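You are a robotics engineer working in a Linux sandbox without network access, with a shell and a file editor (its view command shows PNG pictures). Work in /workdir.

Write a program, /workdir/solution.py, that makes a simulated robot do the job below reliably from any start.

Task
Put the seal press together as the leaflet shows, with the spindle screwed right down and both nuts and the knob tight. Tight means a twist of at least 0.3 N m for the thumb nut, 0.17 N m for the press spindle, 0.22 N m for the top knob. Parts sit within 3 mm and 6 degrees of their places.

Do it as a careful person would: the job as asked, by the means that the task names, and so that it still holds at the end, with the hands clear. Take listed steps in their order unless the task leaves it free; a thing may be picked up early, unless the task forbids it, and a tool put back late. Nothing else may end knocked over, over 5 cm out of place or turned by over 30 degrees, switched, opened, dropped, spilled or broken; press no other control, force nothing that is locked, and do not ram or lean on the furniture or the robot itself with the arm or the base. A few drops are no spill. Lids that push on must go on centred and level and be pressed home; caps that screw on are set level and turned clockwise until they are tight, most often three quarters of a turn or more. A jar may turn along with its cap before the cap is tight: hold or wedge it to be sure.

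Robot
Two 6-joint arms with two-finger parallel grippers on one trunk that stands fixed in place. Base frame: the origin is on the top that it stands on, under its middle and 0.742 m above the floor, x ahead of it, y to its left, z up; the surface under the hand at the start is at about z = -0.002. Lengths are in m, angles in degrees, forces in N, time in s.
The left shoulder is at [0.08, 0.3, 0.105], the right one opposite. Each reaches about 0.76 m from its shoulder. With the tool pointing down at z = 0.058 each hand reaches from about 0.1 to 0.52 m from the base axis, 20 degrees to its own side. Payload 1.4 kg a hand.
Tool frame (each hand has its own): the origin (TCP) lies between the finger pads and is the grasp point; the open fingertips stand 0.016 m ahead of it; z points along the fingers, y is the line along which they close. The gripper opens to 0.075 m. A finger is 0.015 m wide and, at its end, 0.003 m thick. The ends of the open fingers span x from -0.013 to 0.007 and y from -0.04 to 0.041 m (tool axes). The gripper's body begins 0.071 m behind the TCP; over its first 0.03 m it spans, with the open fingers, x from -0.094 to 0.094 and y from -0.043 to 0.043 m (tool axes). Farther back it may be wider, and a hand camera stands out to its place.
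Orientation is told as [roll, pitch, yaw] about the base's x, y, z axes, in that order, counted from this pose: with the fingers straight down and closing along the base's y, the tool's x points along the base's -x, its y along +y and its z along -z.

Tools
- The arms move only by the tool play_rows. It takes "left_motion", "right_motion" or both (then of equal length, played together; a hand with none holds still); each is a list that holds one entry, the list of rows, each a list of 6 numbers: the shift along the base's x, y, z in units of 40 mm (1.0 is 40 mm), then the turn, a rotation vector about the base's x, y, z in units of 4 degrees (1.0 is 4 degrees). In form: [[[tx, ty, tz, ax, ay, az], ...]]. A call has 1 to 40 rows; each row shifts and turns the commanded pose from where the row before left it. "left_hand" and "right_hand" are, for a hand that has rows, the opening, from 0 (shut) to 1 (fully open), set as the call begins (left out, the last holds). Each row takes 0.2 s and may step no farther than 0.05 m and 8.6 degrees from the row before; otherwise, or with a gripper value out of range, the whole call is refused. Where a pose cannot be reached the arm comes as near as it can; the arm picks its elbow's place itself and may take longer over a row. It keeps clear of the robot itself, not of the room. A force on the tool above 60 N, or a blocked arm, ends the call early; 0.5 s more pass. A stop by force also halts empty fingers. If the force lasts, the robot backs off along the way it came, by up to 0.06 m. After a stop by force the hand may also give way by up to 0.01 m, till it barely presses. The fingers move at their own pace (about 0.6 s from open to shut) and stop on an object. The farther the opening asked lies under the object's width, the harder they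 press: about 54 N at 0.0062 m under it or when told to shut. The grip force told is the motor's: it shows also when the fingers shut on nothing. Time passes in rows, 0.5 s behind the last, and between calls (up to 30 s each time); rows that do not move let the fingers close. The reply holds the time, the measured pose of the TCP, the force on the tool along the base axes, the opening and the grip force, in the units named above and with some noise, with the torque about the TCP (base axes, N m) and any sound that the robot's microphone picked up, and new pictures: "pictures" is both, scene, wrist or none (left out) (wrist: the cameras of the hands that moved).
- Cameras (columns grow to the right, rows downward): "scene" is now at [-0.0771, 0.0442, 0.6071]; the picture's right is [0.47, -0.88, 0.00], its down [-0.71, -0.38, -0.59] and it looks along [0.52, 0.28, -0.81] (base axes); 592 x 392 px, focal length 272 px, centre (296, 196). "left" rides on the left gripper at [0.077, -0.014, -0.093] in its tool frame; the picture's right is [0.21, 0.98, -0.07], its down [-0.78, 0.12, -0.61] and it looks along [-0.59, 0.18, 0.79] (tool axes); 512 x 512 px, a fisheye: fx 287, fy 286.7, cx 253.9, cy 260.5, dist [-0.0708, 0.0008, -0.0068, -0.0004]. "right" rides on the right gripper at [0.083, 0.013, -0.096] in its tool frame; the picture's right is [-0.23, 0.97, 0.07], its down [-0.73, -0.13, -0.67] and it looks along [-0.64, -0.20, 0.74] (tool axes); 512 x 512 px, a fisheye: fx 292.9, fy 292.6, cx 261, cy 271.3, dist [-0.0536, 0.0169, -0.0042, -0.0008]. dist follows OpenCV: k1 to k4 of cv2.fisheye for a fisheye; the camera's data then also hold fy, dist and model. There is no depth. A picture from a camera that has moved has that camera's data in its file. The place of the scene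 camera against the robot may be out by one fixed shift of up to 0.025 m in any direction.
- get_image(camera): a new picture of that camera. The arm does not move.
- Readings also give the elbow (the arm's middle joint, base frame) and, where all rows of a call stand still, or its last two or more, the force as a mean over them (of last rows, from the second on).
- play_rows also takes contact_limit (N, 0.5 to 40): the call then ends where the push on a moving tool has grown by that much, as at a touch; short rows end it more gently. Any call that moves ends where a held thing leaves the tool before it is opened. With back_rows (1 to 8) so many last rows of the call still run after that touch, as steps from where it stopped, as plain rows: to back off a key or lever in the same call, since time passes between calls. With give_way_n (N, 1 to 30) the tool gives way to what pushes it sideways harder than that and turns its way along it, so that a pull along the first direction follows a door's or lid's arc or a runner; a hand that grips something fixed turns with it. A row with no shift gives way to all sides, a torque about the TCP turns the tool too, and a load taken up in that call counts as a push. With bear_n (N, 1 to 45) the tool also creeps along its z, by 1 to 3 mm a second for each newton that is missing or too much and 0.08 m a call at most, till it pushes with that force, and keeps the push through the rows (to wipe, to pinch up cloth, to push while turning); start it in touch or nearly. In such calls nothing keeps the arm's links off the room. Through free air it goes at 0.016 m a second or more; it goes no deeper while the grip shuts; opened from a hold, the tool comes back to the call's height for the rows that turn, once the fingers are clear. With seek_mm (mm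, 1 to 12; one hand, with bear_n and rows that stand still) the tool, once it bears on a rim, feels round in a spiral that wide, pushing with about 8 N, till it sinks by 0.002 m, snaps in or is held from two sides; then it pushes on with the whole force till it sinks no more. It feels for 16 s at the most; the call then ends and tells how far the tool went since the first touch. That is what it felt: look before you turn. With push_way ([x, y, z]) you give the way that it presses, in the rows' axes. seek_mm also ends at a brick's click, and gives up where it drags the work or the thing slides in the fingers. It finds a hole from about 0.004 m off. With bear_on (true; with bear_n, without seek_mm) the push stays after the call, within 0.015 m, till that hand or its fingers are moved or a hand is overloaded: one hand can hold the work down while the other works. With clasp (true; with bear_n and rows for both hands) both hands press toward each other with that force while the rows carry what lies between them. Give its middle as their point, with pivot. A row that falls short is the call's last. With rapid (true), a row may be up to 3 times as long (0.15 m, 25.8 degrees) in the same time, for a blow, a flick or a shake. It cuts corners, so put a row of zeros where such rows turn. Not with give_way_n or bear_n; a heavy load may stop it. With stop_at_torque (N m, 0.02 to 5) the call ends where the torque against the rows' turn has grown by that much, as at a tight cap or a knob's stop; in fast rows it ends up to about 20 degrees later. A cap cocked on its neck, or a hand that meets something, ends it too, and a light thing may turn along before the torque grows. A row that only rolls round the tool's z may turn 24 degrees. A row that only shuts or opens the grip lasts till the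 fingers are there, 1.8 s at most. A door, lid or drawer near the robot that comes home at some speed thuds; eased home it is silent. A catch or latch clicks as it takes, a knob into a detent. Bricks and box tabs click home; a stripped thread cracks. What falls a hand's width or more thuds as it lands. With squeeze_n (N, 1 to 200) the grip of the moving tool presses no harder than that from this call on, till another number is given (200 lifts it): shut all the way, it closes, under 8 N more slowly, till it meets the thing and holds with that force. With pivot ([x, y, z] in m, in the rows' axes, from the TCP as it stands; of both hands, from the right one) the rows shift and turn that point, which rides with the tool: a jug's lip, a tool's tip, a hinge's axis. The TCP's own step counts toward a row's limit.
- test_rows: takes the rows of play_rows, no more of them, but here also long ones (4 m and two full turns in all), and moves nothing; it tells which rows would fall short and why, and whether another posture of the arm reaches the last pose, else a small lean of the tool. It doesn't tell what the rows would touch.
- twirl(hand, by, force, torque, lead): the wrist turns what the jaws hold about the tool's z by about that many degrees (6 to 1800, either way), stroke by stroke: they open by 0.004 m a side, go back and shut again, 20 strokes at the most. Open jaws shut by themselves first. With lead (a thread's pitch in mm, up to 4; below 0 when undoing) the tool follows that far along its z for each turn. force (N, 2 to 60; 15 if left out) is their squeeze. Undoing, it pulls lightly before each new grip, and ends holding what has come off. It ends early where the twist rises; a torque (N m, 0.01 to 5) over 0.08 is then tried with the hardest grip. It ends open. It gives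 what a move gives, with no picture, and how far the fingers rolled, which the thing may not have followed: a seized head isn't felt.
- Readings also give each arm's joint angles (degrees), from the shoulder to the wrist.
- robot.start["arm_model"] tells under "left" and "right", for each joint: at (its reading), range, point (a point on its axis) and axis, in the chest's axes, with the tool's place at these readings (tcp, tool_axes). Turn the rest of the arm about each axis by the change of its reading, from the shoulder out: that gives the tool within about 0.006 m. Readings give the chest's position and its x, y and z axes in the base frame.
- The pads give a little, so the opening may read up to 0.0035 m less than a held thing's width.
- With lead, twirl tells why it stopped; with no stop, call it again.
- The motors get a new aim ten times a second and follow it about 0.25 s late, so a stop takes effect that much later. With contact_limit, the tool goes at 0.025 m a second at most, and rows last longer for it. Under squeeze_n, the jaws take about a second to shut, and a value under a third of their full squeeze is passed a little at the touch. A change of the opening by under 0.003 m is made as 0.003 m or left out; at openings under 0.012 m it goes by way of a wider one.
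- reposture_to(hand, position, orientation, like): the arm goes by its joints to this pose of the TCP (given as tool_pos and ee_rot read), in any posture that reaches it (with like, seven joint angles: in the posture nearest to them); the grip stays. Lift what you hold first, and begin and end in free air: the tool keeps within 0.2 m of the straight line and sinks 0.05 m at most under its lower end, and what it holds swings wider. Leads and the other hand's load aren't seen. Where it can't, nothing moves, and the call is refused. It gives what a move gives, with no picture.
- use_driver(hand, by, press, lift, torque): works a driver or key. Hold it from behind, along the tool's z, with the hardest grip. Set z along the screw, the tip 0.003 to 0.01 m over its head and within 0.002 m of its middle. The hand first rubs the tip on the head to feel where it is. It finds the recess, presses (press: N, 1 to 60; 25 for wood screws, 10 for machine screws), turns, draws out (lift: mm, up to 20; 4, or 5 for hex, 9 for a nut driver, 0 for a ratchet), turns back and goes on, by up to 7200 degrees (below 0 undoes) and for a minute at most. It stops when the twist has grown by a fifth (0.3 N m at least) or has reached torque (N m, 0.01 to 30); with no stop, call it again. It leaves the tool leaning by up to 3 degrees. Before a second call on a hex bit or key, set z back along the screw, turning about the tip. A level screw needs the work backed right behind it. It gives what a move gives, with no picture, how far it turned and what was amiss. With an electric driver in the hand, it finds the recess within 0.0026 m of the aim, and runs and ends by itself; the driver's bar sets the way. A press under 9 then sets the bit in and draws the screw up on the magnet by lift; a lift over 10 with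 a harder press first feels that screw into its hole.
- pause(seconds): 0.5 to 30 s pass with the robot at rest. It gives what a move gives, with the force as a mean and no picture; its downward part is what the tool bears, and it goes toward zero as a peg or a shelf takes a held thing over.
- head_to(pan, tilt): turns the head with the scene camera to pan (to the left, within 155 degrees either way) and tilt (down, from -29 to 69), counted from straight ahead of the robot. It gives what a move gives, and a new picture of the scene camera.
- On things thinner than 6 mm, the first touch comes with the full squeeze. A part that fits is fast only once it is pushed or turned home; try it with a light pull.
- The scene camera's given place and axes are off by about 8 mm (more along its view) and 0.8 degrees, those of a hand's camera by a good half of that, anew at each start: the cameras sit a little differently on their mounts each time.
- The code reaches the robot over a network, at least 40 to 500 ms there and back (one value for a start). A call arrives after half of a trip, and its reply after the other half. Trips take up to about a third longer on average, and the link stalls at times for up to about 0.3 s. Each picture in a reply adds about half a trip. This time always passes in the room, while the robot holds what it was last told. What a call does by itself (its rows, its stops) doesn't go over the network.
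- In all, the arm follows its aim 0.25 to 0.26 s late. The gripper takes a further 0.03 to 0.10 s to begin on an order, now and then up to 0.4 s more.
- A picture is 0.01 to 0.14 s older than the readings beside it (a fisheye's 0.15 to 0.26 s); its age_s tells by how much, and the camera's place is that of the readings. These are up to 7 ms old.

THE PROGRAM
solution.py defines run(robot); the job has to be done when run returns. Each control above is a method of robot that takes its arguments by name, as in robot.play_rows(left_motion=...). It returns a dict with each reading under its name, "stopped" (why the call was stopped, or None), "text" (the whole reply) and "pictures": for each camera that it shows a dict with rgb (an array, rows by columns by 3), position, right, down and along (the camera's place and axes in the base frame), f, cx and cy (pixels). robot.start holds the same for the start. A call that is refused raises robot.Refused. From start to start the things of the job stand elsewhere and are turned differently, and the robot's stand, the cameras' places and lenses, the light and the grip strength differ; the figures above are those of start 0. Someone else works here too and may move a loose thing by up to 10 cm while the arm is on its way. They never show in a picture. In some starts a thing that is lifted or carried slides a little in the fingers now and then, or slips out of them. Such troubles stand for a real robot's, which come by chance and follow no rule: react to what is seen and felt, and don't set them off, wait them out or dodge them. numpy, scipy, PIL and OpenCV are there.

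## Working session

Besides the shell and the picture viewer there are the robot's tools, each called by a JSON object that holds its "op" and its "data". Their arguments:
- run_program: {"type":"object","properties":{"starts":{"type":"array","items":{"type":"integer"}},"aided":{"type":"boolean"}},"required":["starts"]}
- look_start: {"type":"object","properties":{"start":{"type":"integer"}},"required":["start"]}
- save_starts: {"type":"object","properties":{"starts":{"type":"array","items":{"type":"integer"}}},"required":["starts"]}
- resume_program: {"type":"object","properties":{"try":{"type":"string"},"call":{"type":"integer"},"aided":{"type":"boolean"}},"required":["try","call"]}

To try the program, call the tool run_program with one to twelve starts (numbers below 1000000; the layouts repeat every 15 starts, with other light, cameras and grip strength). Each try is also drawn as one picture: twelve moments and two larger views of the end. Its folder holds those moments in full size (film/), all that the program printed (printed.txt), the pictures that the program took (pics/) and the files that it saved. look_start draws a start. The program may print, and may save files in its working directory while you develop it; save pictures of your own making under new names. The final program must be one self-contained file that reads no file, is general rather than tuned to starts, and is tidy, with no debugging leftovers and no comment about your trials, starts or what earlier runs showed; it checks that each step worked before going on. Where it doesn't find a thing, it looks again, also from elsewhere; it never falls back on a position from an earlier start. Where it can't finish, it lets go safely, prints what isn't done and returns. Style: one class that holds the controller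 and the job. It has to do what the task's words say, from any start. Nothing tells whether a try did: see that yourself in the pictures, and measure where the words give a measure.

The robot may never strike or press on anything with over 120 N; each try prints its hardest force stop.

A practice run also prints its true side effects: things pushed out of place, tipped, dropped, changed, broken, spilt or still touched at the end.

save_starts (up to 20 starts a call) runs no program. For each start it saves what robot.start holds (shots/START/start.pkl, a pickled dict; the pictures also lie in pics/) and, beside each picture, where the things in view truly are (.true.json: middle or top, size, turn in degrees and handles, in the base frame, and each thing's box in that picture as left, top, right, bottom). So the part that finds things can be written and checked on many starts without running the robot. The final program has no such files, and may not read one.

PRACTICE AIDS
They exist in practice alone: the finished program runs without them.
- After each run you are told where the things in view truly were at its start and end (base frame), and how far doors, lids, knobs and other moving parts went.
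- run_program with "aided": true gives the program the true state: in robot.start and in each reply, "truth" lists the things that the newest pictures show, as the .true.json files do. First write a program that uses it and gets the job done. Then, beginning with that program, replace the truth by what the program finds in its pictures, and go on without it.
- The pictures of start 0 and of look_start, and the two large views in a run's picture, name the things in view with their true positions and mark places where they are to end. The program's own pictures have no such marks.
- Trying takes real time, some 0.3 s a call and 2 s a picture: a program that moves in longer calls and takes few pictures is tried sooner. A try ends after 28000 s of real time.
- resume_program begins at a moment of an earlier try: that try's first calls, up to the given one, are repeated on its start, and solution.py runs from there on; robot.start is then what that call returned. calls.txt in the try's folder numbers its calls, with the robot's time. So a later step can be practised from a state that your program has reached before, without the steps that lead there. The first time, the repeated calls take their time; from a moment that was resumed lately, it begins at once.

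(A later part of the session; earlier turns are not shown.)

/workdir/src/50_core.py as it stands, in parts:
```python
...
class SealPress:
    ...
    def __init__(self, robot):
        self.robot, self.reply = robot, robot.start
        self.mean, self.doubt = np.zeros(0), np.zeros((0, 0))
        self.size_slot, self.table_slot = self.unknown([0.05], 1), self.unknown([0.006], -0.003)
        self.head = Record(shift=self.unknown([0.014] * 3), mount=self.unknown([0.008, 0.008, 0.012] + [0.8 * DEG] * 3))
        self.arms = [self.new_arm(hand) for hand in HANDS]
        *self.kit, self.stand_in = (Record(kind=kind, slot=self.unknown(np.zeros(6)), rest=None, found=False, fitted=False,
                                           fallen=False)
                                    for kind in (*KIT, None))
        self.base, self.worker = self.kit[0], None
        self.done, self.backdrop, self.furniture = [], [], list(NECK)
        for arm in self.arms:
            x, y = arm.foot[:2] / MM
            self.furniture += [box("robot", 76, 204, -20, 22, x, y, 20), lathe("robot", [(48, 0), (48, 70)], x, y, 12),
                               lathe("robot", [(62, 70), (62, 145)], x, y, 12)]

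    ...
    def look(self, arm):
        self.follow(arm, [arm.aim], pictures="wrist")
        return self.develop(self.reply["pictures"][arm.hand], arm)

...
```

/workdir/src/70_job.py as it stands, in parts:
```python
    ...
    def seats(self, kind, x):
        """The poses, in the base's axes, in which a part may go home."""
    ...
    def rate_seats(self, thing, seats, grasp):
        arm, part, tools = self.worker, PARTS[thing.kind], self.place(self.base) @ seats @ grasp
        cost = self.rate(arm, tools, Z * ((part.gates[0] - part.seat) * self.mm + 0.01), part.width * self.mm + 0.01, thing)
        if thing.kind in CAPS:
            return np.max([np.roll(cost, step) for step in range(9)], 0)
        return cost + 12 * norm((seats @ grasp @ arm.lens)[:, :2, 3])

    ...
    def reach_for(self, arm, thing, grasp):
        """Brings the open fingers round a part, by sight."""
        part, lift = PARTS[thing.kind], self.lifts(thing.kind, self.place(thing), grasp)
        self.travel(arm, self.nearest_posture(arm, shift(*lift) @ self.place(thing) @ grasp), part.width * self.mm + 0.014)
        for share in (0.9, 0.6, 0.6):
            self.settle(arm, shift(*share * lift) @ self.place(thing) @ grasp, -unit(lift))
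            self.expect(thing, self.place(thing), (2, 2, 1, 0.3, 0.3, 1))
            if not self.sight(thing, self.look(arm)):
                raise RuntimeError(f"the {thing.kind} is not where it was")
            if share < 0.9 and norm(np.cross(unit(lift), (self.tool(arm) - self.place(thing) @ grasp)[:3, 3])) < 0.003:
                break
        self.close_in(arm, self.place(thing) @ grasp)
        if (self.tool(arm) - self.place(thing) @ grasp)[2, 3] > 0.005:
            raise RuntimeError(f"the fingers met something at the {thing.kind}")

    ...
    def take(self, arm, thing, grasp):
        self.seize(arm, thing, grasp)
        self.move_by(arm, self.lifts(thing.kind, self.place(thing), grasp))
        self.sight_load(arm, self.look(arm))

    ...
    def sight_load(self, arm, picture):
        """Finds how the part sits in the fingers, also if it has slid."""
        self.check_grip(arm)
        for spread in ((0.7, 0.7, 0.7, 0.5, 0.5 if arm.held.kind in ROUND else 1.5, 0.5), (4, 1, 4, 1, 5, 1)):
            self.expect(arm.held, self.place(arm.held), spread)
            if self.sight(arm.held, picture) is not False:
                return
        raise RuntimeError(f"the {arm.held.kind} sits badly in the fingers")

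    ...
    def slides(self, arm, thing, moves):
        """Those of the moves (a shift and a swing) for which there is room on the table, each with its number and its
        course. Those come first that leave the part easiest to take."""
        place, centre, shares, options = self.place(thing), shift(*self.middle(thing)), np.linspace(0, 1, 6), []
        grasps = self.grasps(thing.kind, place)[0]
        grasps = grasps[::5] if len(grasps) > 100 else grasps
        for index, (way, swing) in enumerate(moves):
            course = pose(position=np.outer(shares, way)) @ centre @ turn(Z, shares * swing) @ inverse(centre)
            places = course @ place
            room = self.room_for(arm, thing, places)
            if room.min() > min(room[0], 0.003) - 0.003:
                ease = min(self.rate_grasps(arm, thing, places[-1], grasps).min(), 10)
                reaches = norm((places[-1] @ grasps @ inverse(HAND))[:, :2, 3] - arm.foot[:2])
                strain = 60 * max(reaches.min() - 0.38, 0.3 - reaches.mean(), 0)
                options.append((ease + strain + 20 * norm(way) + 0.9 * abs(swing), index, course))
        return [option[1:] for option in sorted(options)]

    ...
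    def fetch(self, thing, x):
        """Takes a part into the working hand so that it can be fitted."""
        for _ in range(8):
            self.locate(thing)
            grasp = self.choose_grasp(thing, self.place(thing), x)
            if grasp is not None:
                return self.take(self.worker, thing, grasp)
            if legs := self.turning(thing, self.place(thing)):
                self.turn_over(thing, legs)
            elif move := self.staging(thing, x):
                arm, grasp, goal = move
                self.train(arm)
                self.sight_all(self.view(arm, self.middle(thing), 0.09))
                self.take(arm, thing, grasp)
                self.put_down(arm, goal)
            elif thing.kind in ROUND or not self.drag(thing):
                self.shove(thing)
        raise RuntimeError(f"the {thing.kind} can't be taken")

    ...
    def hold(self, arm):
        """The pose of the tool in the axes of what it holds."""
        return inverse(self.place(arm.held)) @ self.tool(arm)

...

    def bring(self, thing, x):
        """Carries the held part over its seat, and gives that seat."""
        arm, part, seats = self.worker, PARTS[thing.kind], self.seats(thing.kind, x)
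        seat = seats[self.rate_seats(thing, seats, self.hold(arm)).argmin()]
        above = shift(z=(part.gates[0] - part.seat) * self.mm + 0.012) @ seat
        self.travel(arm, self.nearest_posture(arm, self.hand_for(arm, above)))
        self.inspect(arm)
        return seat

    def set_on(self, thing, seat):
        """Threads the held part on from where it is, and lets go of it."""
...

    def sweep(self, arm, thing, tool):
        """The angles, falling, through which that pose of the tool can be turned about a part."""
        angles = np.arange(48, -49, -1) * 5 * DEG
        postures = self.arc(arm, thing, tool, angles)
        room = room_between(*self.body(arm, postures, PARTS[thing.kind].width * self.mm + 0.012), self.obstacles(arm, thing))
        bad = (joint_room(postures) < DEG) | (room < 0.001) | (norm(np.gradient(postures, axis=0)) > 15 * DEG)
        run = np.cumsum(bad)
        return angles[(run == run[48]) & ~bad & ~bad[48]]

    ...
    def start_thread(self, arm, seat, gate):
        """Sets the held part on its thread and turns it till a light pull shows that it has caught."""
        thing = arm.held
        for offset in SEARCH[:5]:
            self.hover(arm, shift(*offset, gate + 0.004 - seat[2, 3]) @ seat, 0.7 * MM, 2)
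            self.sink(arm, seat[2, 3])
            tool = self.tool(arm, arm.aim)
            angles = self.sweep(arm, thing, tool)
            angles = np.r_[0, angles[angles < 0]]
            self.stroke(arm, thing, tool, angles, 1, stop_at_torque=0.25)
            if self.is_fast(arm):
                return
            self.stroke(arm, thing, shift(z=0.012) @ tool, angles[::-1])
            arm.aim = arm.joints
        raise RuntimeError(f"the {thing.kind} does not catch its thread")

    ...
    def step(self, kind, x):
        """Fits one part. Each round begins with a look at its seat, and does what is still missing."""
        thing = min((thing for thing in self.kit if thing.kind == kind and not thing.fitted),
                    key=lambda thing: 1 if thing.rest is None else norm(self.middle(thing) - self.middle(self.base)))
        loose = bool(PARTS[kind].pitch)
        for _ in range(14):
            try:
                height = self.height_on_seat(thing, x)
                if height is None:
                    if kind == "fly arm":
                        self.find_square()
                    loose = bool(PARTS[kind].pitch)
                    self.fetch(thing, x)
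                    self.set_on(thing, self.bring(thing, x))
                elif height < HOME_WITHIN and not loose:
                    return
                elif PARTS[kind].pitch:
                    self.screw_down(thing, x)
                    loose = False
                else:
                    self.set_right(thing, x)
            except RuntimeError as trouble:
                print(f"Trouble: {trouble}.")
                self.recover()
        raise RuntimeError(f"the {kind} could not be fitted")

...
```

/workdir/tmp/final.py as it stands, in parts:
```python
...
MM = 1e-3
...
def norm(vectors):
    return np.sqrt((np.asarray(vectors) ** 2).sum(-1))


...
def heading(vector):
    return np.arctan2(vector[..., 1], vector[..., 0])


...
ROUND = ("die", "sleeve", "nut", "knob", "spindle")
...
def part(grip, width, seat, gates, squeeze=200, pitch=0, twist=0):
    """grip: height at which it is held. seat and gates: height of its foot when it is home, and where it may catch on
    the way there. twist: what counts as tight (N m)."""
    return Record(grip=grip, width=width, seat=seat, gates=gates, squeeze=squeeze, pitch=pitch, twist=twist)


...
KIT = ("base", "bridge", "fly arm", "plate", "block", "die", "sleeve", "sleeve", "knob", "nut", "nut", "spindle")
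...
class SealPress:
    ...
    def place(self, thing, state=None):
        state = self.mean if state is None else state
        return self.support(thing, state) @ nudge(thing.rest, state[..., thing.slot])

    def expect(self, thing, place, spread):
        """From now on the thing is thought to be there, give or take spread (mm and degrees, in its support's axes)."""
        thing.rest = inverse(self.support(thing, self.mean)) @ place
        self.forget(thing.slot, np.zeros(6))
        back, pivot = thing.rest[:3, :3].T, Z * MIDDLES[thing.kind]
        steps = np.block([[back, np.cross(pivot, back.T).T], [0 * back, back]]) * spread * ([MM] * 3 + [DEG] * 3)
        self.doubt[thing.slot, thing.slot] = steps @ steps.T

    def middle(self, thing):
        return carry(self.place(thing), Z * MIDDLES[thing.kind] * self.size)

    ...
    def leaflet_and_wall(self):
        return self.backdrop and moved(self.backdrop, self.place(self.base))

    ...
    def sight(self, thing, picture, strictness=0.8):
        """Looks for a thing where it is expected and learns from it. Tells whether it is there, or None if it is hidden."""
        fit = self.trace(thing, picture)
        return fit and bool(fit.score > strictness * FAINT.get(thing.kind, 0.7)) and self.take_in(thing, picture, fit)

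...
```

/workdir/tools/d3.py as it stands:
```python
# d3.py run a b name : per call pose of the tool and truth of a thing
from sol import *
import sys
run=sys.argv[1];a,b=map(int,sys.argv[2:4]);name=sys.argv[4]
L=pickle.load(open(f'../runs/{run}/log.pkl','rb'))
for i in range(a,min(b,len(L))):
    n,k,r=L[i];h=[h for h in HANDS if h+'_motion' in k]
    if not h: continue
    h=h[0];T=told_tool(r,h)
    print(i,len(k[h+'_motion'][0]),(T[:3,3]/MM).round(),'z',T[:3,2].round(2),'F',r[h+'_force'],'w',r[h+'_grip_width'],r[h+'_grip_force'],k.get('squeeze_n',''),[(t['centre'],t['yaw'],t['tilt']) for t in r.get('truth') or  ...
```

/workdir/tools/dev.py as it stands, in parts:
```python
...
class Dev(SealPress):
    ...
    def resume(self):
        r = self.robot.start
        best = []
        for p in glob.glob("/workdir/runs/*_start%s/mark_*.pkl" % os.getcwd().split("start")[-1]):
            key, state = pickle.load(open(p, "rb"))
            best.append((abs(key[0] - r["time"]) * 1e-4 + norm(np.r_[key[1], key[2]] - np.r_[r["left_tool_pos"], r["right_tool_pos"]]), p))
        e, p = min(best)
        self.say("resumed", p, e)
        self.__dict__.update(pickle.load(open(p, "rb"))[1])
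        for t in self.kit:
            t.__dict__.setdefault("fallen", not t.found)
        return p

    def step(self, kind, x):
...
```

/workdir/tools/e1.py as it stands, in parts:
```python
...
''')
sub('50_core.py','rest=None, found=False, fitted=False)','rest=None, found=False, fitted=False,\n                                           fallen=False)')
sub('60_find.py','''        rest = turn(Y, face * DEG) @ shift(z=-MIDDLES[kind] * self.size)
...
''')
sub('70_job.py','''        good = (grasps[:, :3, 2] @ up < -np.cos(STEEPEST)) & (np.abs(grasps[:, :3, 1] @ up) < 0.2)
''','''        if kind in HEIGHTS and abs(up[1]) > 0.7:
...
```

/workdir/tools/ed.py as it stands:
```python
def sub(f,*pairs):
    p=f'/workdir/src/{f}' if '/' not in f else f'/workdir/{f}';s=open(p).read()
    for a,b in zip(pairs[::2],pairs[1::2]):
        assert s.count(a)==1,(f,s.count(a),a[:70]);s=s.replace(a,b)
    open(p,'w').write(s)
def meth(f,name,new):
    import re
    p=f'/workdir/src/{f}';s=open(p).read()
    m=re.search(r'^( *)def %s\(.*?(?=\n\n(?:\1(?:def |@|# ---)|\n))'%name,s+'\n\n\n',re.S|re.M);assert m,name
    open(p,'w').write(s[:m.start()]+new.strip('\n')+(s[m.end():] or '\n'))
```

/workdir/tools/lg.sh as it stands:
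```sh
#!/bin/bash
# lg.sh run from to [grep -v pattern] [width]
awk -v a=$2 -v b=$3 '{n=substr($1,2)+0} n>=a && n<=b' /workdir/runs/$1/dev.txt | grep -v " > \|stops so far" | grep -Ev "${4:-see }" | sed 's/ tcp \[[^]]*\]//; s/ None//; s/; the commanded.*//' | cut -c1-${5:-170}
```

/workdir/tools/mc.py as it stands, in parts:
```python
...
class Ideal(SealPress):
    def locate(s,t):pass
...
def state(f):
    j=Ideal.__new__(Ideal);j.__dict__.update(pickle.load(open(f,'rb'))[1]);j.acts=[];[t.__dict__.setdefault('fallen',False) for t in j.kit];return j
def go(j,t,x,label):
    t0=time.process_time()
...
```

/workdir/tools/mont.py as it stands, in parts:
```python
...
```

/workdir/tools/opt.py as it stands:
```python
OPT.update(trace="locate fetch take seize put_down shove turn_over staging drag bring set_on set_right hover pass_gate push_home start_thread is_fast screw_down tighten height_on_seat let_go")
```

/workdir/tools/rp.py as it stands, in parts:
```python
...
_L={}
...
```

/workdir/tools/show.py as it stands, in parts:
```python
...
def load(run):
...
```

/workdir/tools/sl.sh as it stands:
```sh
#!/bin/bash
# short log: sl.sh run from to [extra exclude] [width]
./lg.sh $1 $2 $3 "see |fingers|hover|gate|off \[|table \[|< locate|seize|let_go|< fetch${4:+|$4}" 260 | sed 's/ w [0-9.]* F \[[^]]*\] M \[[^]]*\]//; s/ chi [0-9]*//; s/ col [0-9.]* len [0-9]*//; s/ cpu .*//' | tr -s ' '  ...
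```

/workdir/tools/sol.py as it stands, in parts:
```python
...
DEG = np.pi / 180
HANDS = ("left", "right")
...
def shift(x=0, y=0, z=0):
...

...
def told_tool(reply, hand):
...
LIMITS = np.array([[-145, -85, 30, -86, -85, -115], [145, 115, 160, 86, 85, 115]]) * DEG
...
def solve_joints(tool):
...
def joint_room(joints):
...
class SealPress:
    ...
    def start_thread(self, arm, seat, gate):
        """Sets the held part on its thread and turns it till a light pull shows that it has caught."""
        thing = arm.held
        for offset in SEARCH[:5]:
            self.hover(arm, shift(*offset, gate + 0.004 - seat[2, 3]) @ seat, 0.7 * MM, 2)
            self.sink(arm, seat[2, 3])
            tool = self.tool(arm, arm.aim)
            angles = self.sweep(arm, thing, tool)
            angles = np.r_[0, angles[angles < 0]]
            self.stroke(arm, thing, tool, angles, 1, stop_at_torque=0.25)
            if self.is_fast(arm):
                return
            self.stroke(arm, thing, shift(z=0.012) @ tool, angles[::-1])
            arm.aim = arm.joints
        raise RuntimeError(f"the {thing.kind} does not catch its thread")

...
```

```bash
cd /workdir/tools && python3 d3.py 024_start45 36 52 knob | cut -c1-125; python3 d3.py 024_start45 178 187 knob | cut -c1-125;  ./lg.sh 024_start45 140 150 "see (base|cand|sleeve|die|nut|plate|bridge|spindle|fly|block)" 170
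```

```text
36 1 [375. 170. 148.] z [ 0.68  0.53 -0.51] F [-1.3, 2.9, -1.5] w 0.0254 54.0  [([0.371, 0.165, 0.146], 28.0, 2)]
37 4 [373. 170. 149.] z [ 0.67  0.53 -0.51] F [-0.8, 2.1, 0.2] w 0.0254 53.5  [([0.37, 0.165, 0.147], 28.0, 2)]
38 5 [375. 171. 149.] z [ 0.68  0.53 -0.51] F [0.4, 0.1, 1.9] w 0.0254 54.1  [([0.371, 0.167, 0.148], 28.0, 2)]
39 1 [374. 170. 148.] z [ 0.68  0.53 -0.51] F [0.1, 0.5, 1.5] w 0.0254 53.9  [([0.371, 0.166, 0.147], 28.0, 2)]
40 1 [374. 170. 145.] z [ 0.68  0.53 -0.51] F [-0.3, 0.5, 1.0] w 0.0254 54.1  [([0.37, 0.165, 0.144], 28.0, 2)]
41 1 [374. 171. 144.] z [ 0.68  0.53 -0.51] F [1.9, -0.3, 1.7] w 0.0254 54.0  [([0.37, 0.165, 0.143], 28.0, 0)]
42 1 [374. 172. 144.] z [ 0.68  0.54 -0.5 ] F [-1.0, -4.7, 7.9] w 0.0254 54.3  [([0.37, 0.165, 0.143], 28.0, 0)]
43 1 [374. 172. 144.] z [ 0.68  0.54 -0.5 ] F [-1.0, -3.7, 7.1] w 0.0254 53.6  [([0.37, 0.165, 0.143], 28.0, 0)]
44 2 [374. 171. 146.] z [ 0.68  0.53 -0.51] F [0.7, 0.0, -1.6] w 0.0254 54.0  [([0.37, 0.165, 0.145], 28.0, 0)]
45 1 [374. 171. 148.] z [ 0.68  0.53 -0.5 ] F [0.8, -0.1, -2.2] w 0.0254 53.8  [([0.37, 0.165, 0.147], 28.0, 1)]
46 1 [374. 170. 151.] z [ 0.68  0.53 -0.5 ] F [-0.6, 1.5, -2.4] w 0.0254 54.3  [([0.371, 0.165, 0.149], 28.0, 1)]
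47 1 [374. 171. 152.] z [ 0.68  0.53 -0.5 ] F [0.0, 0.7, -2.0] w 0.0254 54.0  [([0.371, 0.165, 0.15], 28.0, 1)]
48 1 [374. 171. 152.] z [ 0.68  0.53 -0.5 ] F [0.1, 0.1, -1.9] w 0.0254 54.1  [([0.37, 0.165, 0.151], 28.0, 1)]
49 1 [374. 171. 155.] z [ 0.68  0.53 -0.5 ] F [0.4, 0.7, -2.8] w 0.0254 54.3  [([0.37, 0.165, 0.153], 28.0, 1)]
50 1 [374. 171. 155.] z [ 0.68  0.53 -0.5 ] F [-0.4, 0.3, -1.9] w 0.0254 54.1  [([0.37, 0.165, 0.154], 28.0, 1)]
51 1 [375. 171. 155.] z [ 0.68  0.53 -0.5 ] F [-1.7, 1.6, 0.1] w 0.0254 54.1  [([0.371, 0.165, 0.154], 28.0, 1)]
178 1 [371. 172. 151.] z [ 0.27  0.23 -0.94] F [0.8, -3.1, 0.7] w 0.0257 53.6  [([0.37, 0.165, 0.143], 10.0, 0)]
179 1 [370. 171. 150.] z [ 0.28  0.22 -0.93] F [4.2, -3.7, 7.0] w 0.0257 53.8  [([0.37, 0.165, 0.143], 10.0, 0)]
180 19 [370. 173. 151.] z [-0.1  -0.38 -0.92] F [-1.8, -0.1, 5.3] w 0.0257 54.0  [([0.37, 0.165, 0.142], -119.0, 0)]
181 1 [370. 173. 151.] z [-0.11 -0.37 -0.92] F [-4.3, 1.2, -4.1] w 0.0257 53.7  [([0.37, 0.165, 0.142], -120.0, 0)]
182 1 [370. 173. 152.] z [-0.11 -0.37 -0.92] F [-5.7, 1.1, -7.8] w 0.0257 54.0  [([0.37, 0.165, 0.142], -120.0, 0)]
183 1 [370. 173. 152.] z [-0.11 -0.37 -0.92] F [-6.2, 1.6, -9.7] w 0.0257 54.0  [([0.37, 0.165, 0.142], -120.0, 0)]
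184 1 [370. 173. 152.] z [-0.12 -0.37 -0.92] F [-6.8, 0.4, -12.7] w 0.0257 53.8  [([0.37, 0.165, 0.143], -121.0, 0)]
185 1 [370. 173. 152.] z [-0.12 -0.37 -0.92] F [-8.9, 0.9, -19.6] w 0.0257 54.1  [([0.37, 0.165, 0.143], -121.0, 0)]
186 3 [370. 172. 152.] z [-0.11 -0.37 -0.92] F [6.5, -0.8, 3.7] w 0.0257 54.2  [([0.37, 0.165, 0.142], -120.0, 0)]
[140 1634s]   see knob held OK sc 0.99 sh 0.60 len 123 d 0.16 chi 0 [-0.1 0.1 0.5 0. 0.2 -0.] err [-0.2 -0.1 1.6] true [0.267 0.05 0.046] yaw -61.0 tilt 0
[140 1634s]  < take w 25.7 F [0.3 -0.1 -3.0] M [-0.04 0.04 0.0] part [-168.1 -11.8 39.4] tilt [-0.1 0.] yaw -45.7 [0.267 0.05 0.046] yaw -61.0 tilt 0
[140 1634s] < fetch w 25.7 F [0.3 -0.1 -3.0] M [-0.04 0.04 0.0] part [-168.1 -11.8 39.4] tilt [-0.1 0.] yaw -45.7 [0.267 0.05 0.046] yaw -61.0 tilt 0
[142 1641s]  see knob held OK sc 0.78 sh 0.53 len 79 d 0.16 chi 0 [-0.4 0.5 0.5 0.1 0.2 -0.] err [0.4 0.5 0.7] true [0.369 0.166 0.154] yaw 22.0 tilt 0
[142 1641s] < bring [-0.4 0.1 125.5] w 25.7 F [-2.6 1.0 -1.4] M [-0.06 0.0 -0.03] part [-1. 1.6 155.1] tilt [0.5 -0.3] yaw 36.9 [0.369 0.166 0.154] yaw 22.0 tilt 0
[144 1644s]    see knob held no sc 0.55 sh 0.53 len 75 d 0.16 chi -1 [-0.4 0.3 0.3 -0. 0. -0.] err [-1. -0.7 0.7] true [0.372 0.166 0.146] yaw 23.0 tilt 1
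[144 1644s]    see knob held no sc 0.56 sh 0.53 len 75 d 0.16 chi -1 [-0.9 0.7 0.7 0.4 0.7 -0.1] err [-1. -0.7 0.7] true [0.372 0.166 0.146] yaw 23.0 tilt 1
[144 1644s] !!! TROUBLE the knob sits badly in the fingers @ step>set_on>start_thread>hover>inspect>sight_load
[149 1656s]  < hover w 25.7 F [-2.6 1.9 -0.2] M [0.05 -0.03 0.04] part [-171.8 -24.2 10.] tilt [0.2 0.2] yaw -58.8 [0.274 0.039 0.019] yaw -74.0 tilt 0
```

```bash
cd /workdir/tools && cat > t1.py <<'E'
from sol import *
import re
for f in sorted(glob.glob('../runs/01[89]_start*/log.pkl')):
    L=pickle.load(open(f,'rb'));out=[]
    for i,(n,k,r) in enumerate(L):
        if k.get('stop_at_torque')==0.25:
            h=[h for h in HANDS if h+'_motion' in k][0];R=np.array(k[h+'_motion'][0])
            out.append(f"{np.arccos(-told_tool(r,h)[2,2])/DEG:.0f}/{-R[:,5].sum()*4:.0f}")
    print(f.split('/')[2][2:].replace('_start',' '),*out)
E
python3 t1.py
```

```text
8 30 3/174 9/186 16/151 15/160 31/140
8 31 6/171 2/181 60/110 22/126
8 32 2/181 2/175 2/176 62/126 5/176
8 33 25/151 9/181 48/136 31/134
8 35
8 36 1/181 1/186 2/191 2/186
8 37
8 38 2/176 1/175 1/175 1/176 12/177 7/181
8 39 1/191 1/181 69/0 69/-0 70/-0 70/-0 70/-0 71/-0 71/-0 71/-0 72/-0 72/-0 72/-0 72/-0 72/-0 72/0 73/0 73/-0 69/0 70/0 14/136
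8 40 3/176 3/176 4/181 10/161
8 41 7/181 14/157
8 42 11/176 2/181 2/180 2/180 2/180 2/180 2/180 2/180 2/180 2/180 2/180 2/180 2/180 2/180 2/180 2/180 2/180 2/181 2/180 2/180 2/180 2/180 2/180 2/180 2/180 2/180 1/180 2/180 2/180 2/180 2/180 1/180 2/180 2/181 2/180 2/180 2/180 2/180 2/180 2/180 2/180 2/180 2/180 2/180 2/180 2/180 2/180 2/180 3/180 3/186 2/185 3/185 2/185 2/185 2/185 2/185 2/185 2/185 1/185 2/185 2/185 1/185 2/185 2/185 2/185 2/176 2/175 1/175 2/175 2/175 2/175 1/175 2/175 2/175 2/175 2/175 1/175 2/175 2/175 1/175 2/175 2/176 2/175 2/175 2/175 2/175 2/175 2/170 2/175 2/175 2/170 2/175 2/170 2/175 2/175 2/170 2/175
9 33 25/156 10/181 9/181 32/139
9 35 44/-0 44/0 43/0 43/0 43/0 3/181 3/186 7/171
9 37 29/141 7/171 11/131
9 41 7/166 13/157 14/156 14/156 29/126
9 42
9 43
9 44 7/180 6/185 5/185
9 45 10/175 10/171
9 46 21/145 2/176 23/136
9 47 2/176 2/186 2/176
9 48 24/161 9/181 31/134
9 50 3/181 3/181 6/176
```

```bash
cd /workdir/tools && cat > t1.py <<'E'
from sol import *
for run in ('019_start35','024_start45','018_start39'):
    L=pickle.load(open(f'../runs/{run}/log.pkl','rb'))
    for i,(n,k,r) in enumerate(L):
        if k.get('stop_at_torque')==0.25:
            h=[h for h in HANDS if h+'_motion' in k][0];R=np.array(k[h+'_motion'][0])
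            if abs(R[:,5].sum())<1:
                foot=np.array(r["chest position"]) + [*L[0][2].get("arm_model",pickle.load(open('../shots/0/start.pkl','rb'))['arm_model'])[h]["point"][0][:2], 0]
                q=solve_joints(shift(*-foot)@told_tool(r,h))
                print(run,i,(q/DEG).round(),joint_room(q)/DEG);break
print(np.array(LIMITS)/DEG)
E
python3 t1.py; grep -n "def joint_room" -A8 ../src/40_arm.py
```

```text
019_start35 327 [   6.   27.   78.   87.   43. -115.] -0.642727047473626
024_start45 43 [-43.   3. 108.  55.  59. -70.] 25.84348960203998
018_start39 474 [-44.  -8. 127.  53.  68. -82.] 16.719656902609145
[[-145.  -85.   30.  -86.  -85. -115.]
 [ 145.  115.  160.   86.   85.  115.]]
65:def joint_room(joints):
66-    return np.minimum(joints - LIMITS[0], LIMITS[1] - joints).min(-1)
67-
68-
69-def weight_torques(joints):
70-    frames, torques = skeleton(joints), np.zeros(np.shape(joints))
71-    for link, mass, centre in MASSES:
72-        centre = (frames[link] @ shift(*centre))[..., :3, 3]
73-        for joint in range(1, min(link, 4) + 1):
```

```bash
cd /workdir/tools && python3 - <<'E'
from ed import *
sub('70_job.py',
'''        """Takes a part into the working hand so that it can be fitted."""''','''        """Takes a part into the working hand so that it can be fitted, and gives the grasp that was meant."""''',
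'''                return self.take(self.worker, thing, grasp)
''','''                self.take(self.worker, thing, grasp)
                return grasp
''',
'''    def bring(self, thing, x):''','''    def bring(self, thing, x, grasp):''',
'''        seat = seats[self.rate_seats(thing, seats, self.hold(arm)).argmin()]
''','''        seat = seats[np.minimum(self.rate_seats(thing, seats, self.hold(arm)), self.rate_seats(thing, seats, grasp) + 10).argmin()]
''',
'''                    self.fetch(thing, x)
                    self.set_on(thing, self.bring(thing, x))
''','''                    grasp = self.fetch(thing, x)
                    self.set_on(thing, self.bring(thing, x, grasp))
''',
'''    def sweep(self, arm, thing, tool):
        """The angles, falling, through which that pose of the tool can be turned about a part."""''','''    def sweep(self, arm, thing, tool, margin=1):
        """The angles, falling, through which that pose of the tool can be turned about a part, with so many mm and degrees to spare."""''',
'(joint_room(postures) < DEG) | (room < 0.001)','(joint_room(postures) < margin * DEG) | (room < margin * MM)',
'''            angles = self.sweep(arm, thing, tool)
''','''            angles = max(self.sweep(arm, thing, tool), self.sweep(arm, thing, tool, -2)[:-3], key=lambda angles: np.sum(angles < 0))
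''',
'''        for spread in ((0.7, 0.7, 0.7, 0.5, 0.5 if arm.held.kind in ROUND else 1.5, 0.5), (4, 1, 4, 1, 5, 1)):
            self.expect(arm.held, self.place(arm.held), spread)
            if self.sight(arm.held, picture) is not False:
''','''        steady, slid = (0.7, 0.7, 0.7, 0.5, 0.5 if arm.held.kind in ROUND else 1.5, 0.5), (4, 1, 4, 1, 5, 1)
        for spread, strictness in ((steady, 0.8), (slid, 0.8), (steady, 0.55)):
            self.expect(arm.held, self.place(arm.held), spread)
            if self.sight(arm.held, picture, strictness) is not False:
''')
E
grep -c . /dev/null; for r in 46 50 48; do echo "== $r"; grep "TROUBLE" ../runs/019_start$r/dev.txt | cut -c1-140; done
```

```text
0
== 46
[473 935s] !!! TROUBLE the spindle can't be taken @ step>fetch
[553 1177s] !!! TROUBLE the spindle can't be taken @ step>fetch
== 50
[233 377s] !!! TROUBLE the nut is not where it was @ step>fetch>take>seize
[240 391s] !!! TROUBLE the nut is not where it was @ step>fetch>take>seize
[249 408s] !!! TROUBLE the nut is not where it was @ step>fetch>take>seize
== 48
[602 1092s] !!! TROUBLE the knob is not on its thread @ step>screw_down
[603 1097s] !!! TROUBLE the right arm did not arrive (None) @ step>fetch>locate>view>travel
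[639 1200s] !!! TROUBLE the knob is not to be found @ step>fetch>locate
[650 1230s] !!! TROUBLE the knob is not on its thread @ step>screw_down
[651 1234s] !!! TROUBLE the right arm did not arrive (None) @ step>fetch>locate>view>travel
[687 1339s] !!! TROUBLE the knob is not to be found @ step>fetch>locate
```

```bash
cd /workdir/tools && ./sl.sh 019_start46 380 590 "take part" 125 | head -24;  ./lg.sh 019_start50 226 256 "see (base|cand|sleeve|die|knob|plate|bridge|spindle|fly|block)|MARK|locate|height" 150; ./sl.sh 019_start48 585 610
```

```text
[387 703s] STOPPED play_rows stopped in row 14 (right hand): the torque grew by the amount asked
[404 721s] < tighten (-0.6981,True) [0.338 -0.119 0.116] yaw -27.0 tilt 0
[405 723s] < screw_down True [0.338 -0.119 0.116] yaw -27.0 tilt 0
[407 726s] < height_on_seat -0.0011 [0.338 -0.119 0.116] yaw -27.0 tilt 0
[407 726s] === MARK spindle
[407 726s] < height_on_seat [0.518 -0.103 0.016] yaw -153.0 tilt 90
[409 730s] FOUND spindle True face 90 sc 0.63 [509. -106. 17.] err [-1.6 1.1 0.2] true [0.518 -0.103 0.016] yaw -153.0 tilt 9
[409 730s] < staging [0.518 -0.103 0.016] yaw -153.0 tilt 90
[413 744s] < shove [0.527 -0.055 0.016] yaw 128.0 tilt 90
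[415 747s] FOUND spindle True face 90 sc 0.68 [537. -29. 17.] err [-2. -0.5 1.1] true [0.545 -0.034 0.016] yaw 45.0 tilt 90
[417 756s] FOUND spindle True face 90 sc 0.62 [548. -45. 17.] err [9.6 -16. 1.] true [0.545 -0.034 0.016] yaw 45.0 tilt 90
[417 756s] < staging [0.545 -0.034 0.016] yaw 45.0 tilt 90
[421 771s] < shove [0.523 -0.013 0.016] yaw 45.0 tilt 90
[423 775s] FOUND spindle True face 90 sc 0.65 [517. -6. 17.] err [-0.6 1.6 0.7] true [0.523 -0.013 0.016] yaw 45.0 tilt 90
[425 782s] not found ['spindle']
[425 782s] < staging [0.523 -0.013 0.016] yaw 45.0 tilt 90
[429 796s] < shove [0.488 0.021 0.016] yaw 45.0 tilt 90
[431 800s] FOUND spindle True face 90 sc 0.60 [484. 27. 17.] err [-10. 11.8 0.9] true [0.488 0.021 0.016] yaw 45.0 tilt 90
[433 807s] not found ['spindle']
[433 807s] < staging [0.488 0.021 0.016] yaw 45.0 tilt 90
[437 821s] < shove [0.443 0.062 0.016] yaw 65.0 tilt 90
[439 824s] FOUND spindle True face 90 sc 0.62 [435. 66. 13.] err [-1.2 0.4 -3.3] true [0.443 0.062 0.016] yaw 65.0 tilt 90
[441 831s] FOUND spindle True face 90 sc 0.74 [435. 67. 16.] err [-0.4 1.7 0.4] true [0.443 0.062 0.016] yaw 65.0 tilt 90
[441 831s] < staging [0.443 0.062 0.016] yaw 65.0 tilt 90
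[226 360s]  < let_go w 47.6 F [-0.5 0.3 -1.9] M [0.04 0.04 0.05]
[226 360s] < set_on w 47.6 F [-0.5 0.3 -1.9] M [0.04 0.04 0.05] [0.311 -0.131 0.088] yaw -52.0 tilt 0
[228 365s] k 0.9866 table [-2.98] base [313.53 -133.38 -3.68] 128.55
[228 365s] right off [0.05 -0.59 -0.15 2.16 -1.25 -0.38] shift [12.58 -0.08 0.04] give [0.07 0.17 0.5 1.08] play [-0.03 -0.01 0. 0.02 0.03 0.01] mount
[230 369s]   see nut OK sc 0.85 sh 1.00 len 112 d 0.24 chi 3 [2.1 -0.7 -2.5 0.9 0. 14.4] err [2.4 -2.4 1.] true [0.353 -0.292 0.002] yaw -6.0 tilt 0
[230 369s]   FOUND nut True face 0 sc 0.86 col 0.75 len 103 chi 1 [409. -158. 7.] err [1.4 -3.3 2.3] true [0.408 -0.155 0.002] yaw -49.0 tilt 0
[230 369s]   not found ['knob']
[233 377s] !!! TROUBLE the nut is not where it was @ step>fetch>take>seize
[235 380s]   see nut OK sc 0.85 sh 1.00 len 112 d 0.24 chi 0 [0.1 -0.1 -0.5 0.8 -0.3 10.5] err [2.4 -2.4 1.] true [0.353 -0.292 0.002] yaw -6.0 tilt 0
[235 380s]   FOUND nut True face 0 sc 0.88 col 0.77 len 98 chi 2 [410. -158. 7.] err [1.7 -3.4 2.2] true [0.408 -0.155 0.002] yaw -49.0 tilt 0
[235 380s]   not found ['knob']
[238 388s]    see nut OK sc 0.72 sh 1.00 len 53 d 0.18 chi 0 [-1.4 -0. -0.1 0. 0. 0.] err [0.8 -3.3 2.1] true [0.408 -0.155 0.002] yaw -49.0 tilt 0
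[240 391s]    see nut no sc 0.96 sh 1.00 len 19 d 0.17 chi -1 [0.4 -0.4 0.1 -0. -0. 0.] err [0.8 -3.3 2.1] true [0.408 -0.155 0.002] yaw -49.0 tilt 0
[240 391s] !!! TROUBLE the nut is not where it was @ step>fetch>take>seize
[244 397s]   see nut OK sc 0.85 sh 1.00 len 112 d 0.24 chi 0 [-0. -0.1 -0.4 0.4 -0.1 0.3] err [2.4 -2.3 1.] true [0.353 -0.292 0.002] yaw -6.0 tilt 0
[244 397s]   FOUND nut True face 0 sc 0.83 col 0.78 len 92 chi 1 [409. -159. 7.] err [1.4 -3.7 2.4] true [0.408 -0.155 0.002] yaw -49.0 tilt 0
[244 397s]   not found ['knob']
[247 405s]    see nut OK sc 0.80 sh 1.00 len 51 d 0.18 chi 0 [-0.4 0.2 0.2 0. -0. 0.1] err [1.2 -3.5 2.4] true [0.408 -0.155 0.002] yaw -49.0 tilt 0
[249 408s]    see nut no sc 0.81 sh 1.00 len 31 d 0.17 chi -1 [-0.8 -0.4 -0.2 -0. 0. 0.] err [1.2 -3.5 2.4] true [0.408 -0.155 0.002] yaw -49.0 tilt 0
[249 408s] !!! TROUBLE the nut is not where it was @ step>fetch>take>seize
[253 414s]   see nut OK sc 0.86 sh 1.00 len 112 d 0.24 chi 0 [-0. -0. -0.6 1.1 -0.2 1.] err [2.4 -2.4 0.9] true [0.353 -0.292 0.002] yaw -6.0 tilt 0
[253 414s]   FOUND nut True face 0 sc 0.88 col 0.79 len 91 chi 2 [410. -159. 7.] err [1.6 -3.6 2.3] true [0.408 -0.155 0.002] yaw -49.0 tilt 0
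[253 414s]   not found ['knob']
[256 422s]    see nut OK sc 0.66 sh 1.00 len 55 d 0.18 chi 0 [-0.7 0.2 -0.3 0. 0.1 0.1] err [1.1 -3.5 2.2] true [0.408 -0.155 0.002] yaw -49.0 tilt 0
[590 1065s] < is_fast True part [-0.2 -1.4 144.6] tilt [0.3 0.1] yaw 59.9 [0.31 -0.096 0.16] yaw -63.0 tilt 0
[590 1065s] < start_thread part [-0.2 -1.4 144.6] tilt [0.3 0.1] yaw 59.9 [0.31 -0.096 0.16] yaw -63.0 tilt 0
[592 1068s] < set_on [0.31 -0.096 0.16] yaw -63.0 tilt 0
[598 1081s] < height_on_seat 0.0062 [0.31 -0.096 0.16] yaw -63.0 tilt 0
[602 1092s] !!! TROUBLE the knob is not on its thread @ step>screw_down
[602 1092s] === MARK recovered
[602 1092s] < height_on_seat [0.311 -0.096 0.16] yaw -58.0 tilt 0
[603 1097s] !!! TROUBLE the right arm did not arrive (None) @ step>fetch>locate>view>travel
[603 1097s] === MARK recovered
[603 1097s] < height_on_seat [0.31 -0.096 0.16] yaw -77.0 tilt 0
[605 1099s] not found ['knob']
[607 1105s] not found ['knob']
[609 1110s] not found ['knob']
```

```bash
cd /workdir/tools && python3 d3.py 019_start48 598 604 knob | cut -c1-130; ./sl.sh 019_start46 442 590 "take part|FOUND|not found|staging \[" 100 | head -24
```

```text
598 1 [ 311. -103.  214.] z [ 0.19  0.14 -0.97] F [3.2, 1.5, 2.0] w 0.0746 0.1  [([0.31, -0.096, 0.16], -63.0, 0)]
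599 19 [352. -77. 213.] z [ 0.05  0.28 -0.96] F [3.7, 2.8, 2.4] w 0.0418 0.1  [([0.31, -0.096, 0.16], -63.0, 0)]
600 9 [333. -88. 185.] z [ 0.04  0.24 -0.97] F [2.4, 1.2, 44.2] w 0.041 0.1  [([0.31, -0.096, 0.16], -62.0, 0)]
601 2 [333. -87. 185.] z [ 0.02  0.23 -0.97] F [-0.4, 1.0, 44.5] w 0.041 0.0  [([0.311, -0.096, 0.16], -58.0, 0)]
602 1 [319. -94. 183.] z [-0.04  0.21 -0.98] F [-3.4, -0.6, 43.3] w 0.0 26.5 25 [([0.311, -0.096, 0.16], -58.0, 0)]
603 20 [ 210. -161.  128.] z [ 0.16  0.22 -0.96] F [1.8, 0.2, 1.0] w 0.0749 0.1  [([0.31, -0.096, 0.16], -77.0, 0)]
[445 846s] < shove [0.482 0.029 0.016] yaw 69.0 tilt 90
[449 854s] < staging [0.482 0.029 0.016] yaw 69.0 tilt 90
[453 868s] < shove [0.522 -0.009 0.016] yaw 67.0 tilt 90
[459 886s] < staging [0.522 -0.009 0.016] yaw 67.0 tilt 90
[463 901s] < shove [0.558 -0.044 0.016] yaw 66.0 tilt 90
[469 921s] < staging [0.558 -0.044 0.016] yaw 66.0 tilt 90
[473 935s] < shove [0.53 -0.016 0.016] yaw 66.0 tilt 90
[473 935s] !!! TROUBLE the spindle can't be taken @ step>fetch
[475 938s] === MARK recovered
[475 938s] < height_on_seat [0.53 -0.016 0.016] yaw 66.0 tilt 90
[479 948s] < staging [0.53 -0.016 0.016] yaw 66.0 tilt 90
[483 962s] < shove [0.566 -0.05 0.016] yaw 66.0 tilt 90
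[489 976s] < staging [0.566 -0.05 0.016] yaw 66.0 tilt 90
[493 994s] < shove [0.549 -0.038 0.016] yaw 70.0 tilt 90
[497 1006s] < staging [0.549 -0.038 0.016] yaw 70.0 tilt 90
[501 1021s] < shove [0.524 -0.009 0.016] yaw 67.0 tilt 90
[507 1035s] < staging [0.524 -0.009 0.016] yaw 67.0 tilt 90
[511 1049s] < shove [0.561 -0.045 0.016] yaw 64.0 tilt 90
[515 1059s] < staging [0.561 -0.045 0.016] yaw 64.0 tilt 90
[519 1074s] < shove [0.534 -0.018 0.016] yaw 67.0 tilt 90
[525 1093s] < staging [0.534 -0.018 0.016] yaw 67.0 tilt 90
[529 1108s] < shove [0.57 -0.053 0.016] yaw 67.0 tilt 90
[535 1122s] < staging [0.57 -0.053 0.016] yaw 67.0 tilt 90
[539 1137s] < shove [0.538 -0.032 0.016] yaw -121.0 tilt 90
```

```bash
cd /workdir/tools && cat > t1.py <<'E'
from mc import *
f='/workdir/runs/019_start46/mark_0407_spindle.pkl'
j=state(f);t=j.kit[-1]
for o in j.things:
    if not o.fitted: print(o.kind,(j.middle(o)[:2]/MM).round(),round(heading(j.place(o)[:,0])/DEG),end='; ')
print((j.leaflet_and_wall()[0].corners[:,:2]/MM).round()[[0,4]])
go(j,t,0,'')
for n in (441,469):
    j=state(glob.glob(f'/workdir/runs/019_start46/look_{n:04d}*')[0]);t=j.kit[-1];go(j,t,0,'')
E
python3 t1.py | tr -s ' ' | cut -c1-420; python3 show.py 019_start46 "[409,441]" 1 - 2 0 >/dev/null
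```

```text
base [ 385. -162.] 137; fly arm [ 317. -287.] 102; block [ 555. -266.] 64; knob [ 197. -159.] 1; spindle [ 509. -105.] -154; [[ 355. 170.]
 [ 677. -153.]]
ok spindle face 89 at [ 509. -105.] b [ -51. -127.] r 0.49 | shove [ 9. 39.] e0 tilt 8 flat, take r 14/75, put [235. -62.], take r 45/45 3s
ok spindle face 90 at [435. 66.] b [ 121. -199.] r 0.44 | shove [ 11. -38.] e0 tilt 55 fork, take r 45/45 2s
FAIL the spindle can't be taken spindle face 90 at [549. -41.] b [ -36. -200.] r 0.55 | shove [-29. 27.] e0 tilt 35 flat, shove [ 29. -27.] e0 tilt 22 flat, shove [-29. 27.] e0 tilt 35 flat, shove [ 29. -27.] e0 tilt 22 flat, shove [-29. 27.] e0 tilt 35 flat, shove [ 29. -27.] e0 tilt 22 flat, shove [-29. 27.] e0 tilt 35 flat, shove [ 29. -27.] e0 tilt 22 flat 17s
```

View /workdir/tmp/a.png

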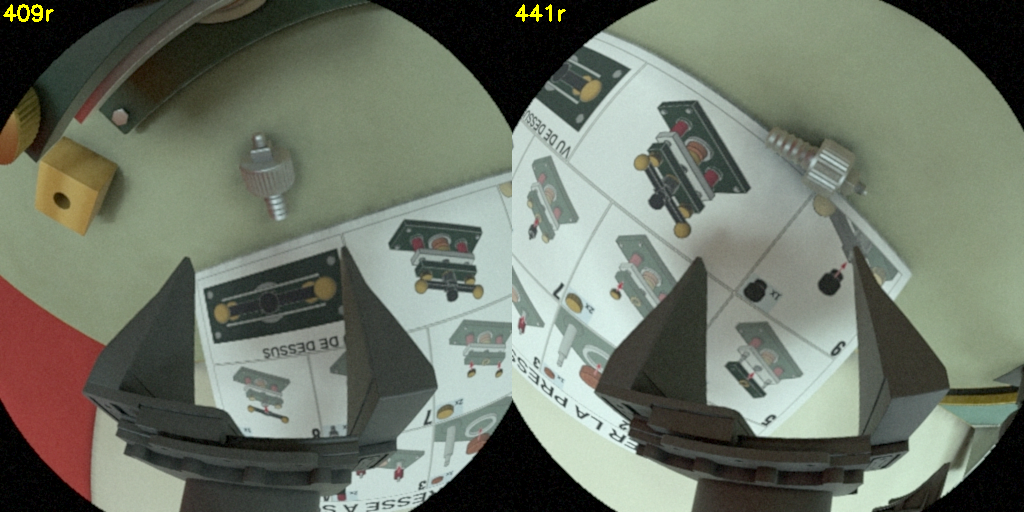

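```bash
cd /workdir/tools && python3 - <<'E'
from ed import *
sub('70_job.py',
'''                options.append((ease + strain + 20 * norm(way) + 0.9 * abs(swing), index, course))
''','''                tried = sum(norm(spot - self.middle(thing) - way) < 0.025 for spot in thing.trail)
                options.append((ease + strain + 2 * tried + 20 * norm(way) + 0.9 * abs(swing), index, course))
''',
'''            self.locate(thing)
            grasp = self.choose_grasp''','''            self.locate(thing)
            thing.trail.append(self.middle(thing))
            grasp = self.choose_grasp''',
'''            if not self.sight(thing, self.look(arm)):
                raise RuntimeError(f"the {thing.kind} is not where''','''            if self.sight(thing, self.look(arm)) is False:
                raise RuntimeError(f"the {thing.kind} is not where''',
'''course. Those come first that leave the part easiest to take."""''','''course. Those come first that leave the part easiest to take, and not where it has lain before."""''')
sub('50_core.py','''fallen=False)
                                    for kind in (*KIT, None))''','''fallen=False, trail=[]) for kind in (*KIT, None))''')
for f in ('dev.py','mc.py','rp.py'):
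    s=open(f).read()
    s=s.replace('t.__dict__.setdefault("fallen", not t.found)\n','t.__dict__.setdefault("fallen", not t.found)\n            t.__dict__.setdefault("trail", [])\n')
    s=s.replace("[t.__dict__.setdefault('fallen',False) for t in j.kit]","[(t.__dict__.setdefault('fallen',False),t.__dict__.setdefault('trail',[])) for t in j.kit]")
    open(f,'w').write(s)
E
cd .. && ./build.sh && cd tools && python3 t1.py | tr -s ' ' | cut -c1-420 | tail -1; cat dt.py | head -40 | cut -c1-200
```

```text
ok spindle face 90 at [549. -41.] b [ -36. -200.] r 0.55 | shove [-29. 27.] e0 tilt 35 flat, shove [-29. 27.] e0 tilt 35 flat, shove [-29. 27.] e0 tilt 35 flat, shove [-29. 27.] e0 tilt 22 flat, shove [-29. 27.] e0 tilt 35 flat, shove [ 11. -38.] e0 tilt 55 fork, take r 45/45 12s
# detection regression: dt.py out part nparts runs...   (all candidates of each loose thing in view)
from rp import *
import rp
out,part,parts=sys.argv[1],int(sys.argv[2]),int(sys.argv[3])
class T(Dev):
    def say(self,*a):pass
    def judge(self,kind,picture,*a):
        m,place,fit=SealPress.judge(self,kind,picture,*a)
        if fit is not None and hasattr(fit,'colours'):
            P=self.camera(picture)@rescaled(fit.frame,self.size)
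            self.c.append(dict(m=m,face=round(np.arccos(place[2,2].clip(-1,1))/DEG),P=P,score=fit.score,col=fit.colours,shown=fit.shown,len=fit.length.sum(),d=norm(fit.frame[:3,3]),sup=fit.support.sum
        return m,place,fit
R=[]
runs=[r.split('/')[-1] for g in sys.argv[4:] for r in sorted(glob.glob('/workdir/runs/'+g))]
for run in runs[part::parts]:
    seen=set()
    for n in looks(run):
        try:j,p=at(run,n,T)
        except IndexError:continue
        if not p['arm'] or not j.reply.get('truth') or p['arm'].lessons<3:continue
        for i,t in enumerate(j.kit):
            if t.fitted or i==0 or t.kind not in os.environ.get('KINDS','nut knob sleeve spindle'):continue
            j,p=at(run,n,T);t=j.kit[i]
            if t.rest is None:continue
            TT=[x for x in j.reply['truth'] if NAMES.get(x['name'])==t.kind and norm(j.middle(t)-x['centre'])<(0.02 if t.found else .14) and x['centre'][2]<.06]
            if not TT:continue
            x=TT[0];c=np.array(x['centre']);q=carry(inverse(j.camera(p)),c)
            key=(i,*(q*50).round())
            if norm(q)>.3 or key in seen:continue
            seen.add(key)
            u,v=project(p,q).astype(int)
            if not(0<=u<512 and 0<=v<512 and p['free'][v,u]):continue
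            t.found=False;j.c=[];SealPress.discover(j,p,[t])
            R.append(dict(run=run,n=n,kind=t.kind,truth=x,c=j.c,uv=(u,v),k=j.size,d=norm(q)))
pickle.dump(R,open(f'/workdir/tmp/{out}{part}.pkl','wb'))
```

```bash
cd /workdir/tools && export OMP_NUM_THREADS=1 OPENBLAS_NUM_THREADS=1; (KINDS="knob die" timeout 560 python3 dt.py dt 0 2 '019_*' '018_start3[0-7]' '024_*' & KINDS="knob die" timeout 560 python3 dt.py dt 1 2 '019_*' '018_start3[0-7]' '024_*'; wait) 2>&1 | tail -3; python3 da.py dt | cut -c1-170 | head -30
```

```text
WRONG 41 840 knob 0 d0.19 | best right f0 m8.58 sc0.98 col0.79 sh1.00 L149 | won f0 m8.61 sc0.98 col0.80 sh1.00 L152
none 43 234 knob 0 d0.29 | best right - | won 
none 45 788 knob 68 d0.20 | best right - | won 
none 45 822 knob 68 d0.26 | best right f68 m-0.00 sc0.60 col0.81 sh1.00 L102 | won 
none 31 15 knob 0 d0.28 | best right - | won 
none 42 209 knob 0 d0.26 | best right - | won 
none 42 285 knob 0 d0.26 | best right - | won 
none 44 445 knob 0 d0.25 | best right - | won 
none 46 655 knob 0 d0.21 | best right - | won 
none 32 621 knob 0 d0.26 | best right f0 m-0.00 sc0.59 col0.51 sh0.72 L73 | won 
[(('die', 0, 'ok'), 23), (('knob', 0, 'WRONG'), 1), (('knob', 0, 'none'), 7), (('knob', 0, 'ok'), 52), (('knob', 90, 'none'), 2), (('knob', 90, 'ok'), 8)]
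```

```bash
cd /workdir/tools && python3 - <<'E'
from ed import *
s=open('../src/70_job.py').read()
s=s.replace('except RuntimeError as trouble','except (RuntimeError, ValueError) as trouble')
open('../src/70_job.py','w').write(s)
E
cd .. && ./build.sh final && cp -r src tmp/src_ctx9 && cat tools/opt.py | tail -2 | cut -c1-80
```

```text
OPT.update(trace="locate fetch take seize put_down shove turn_over staging drag 
```

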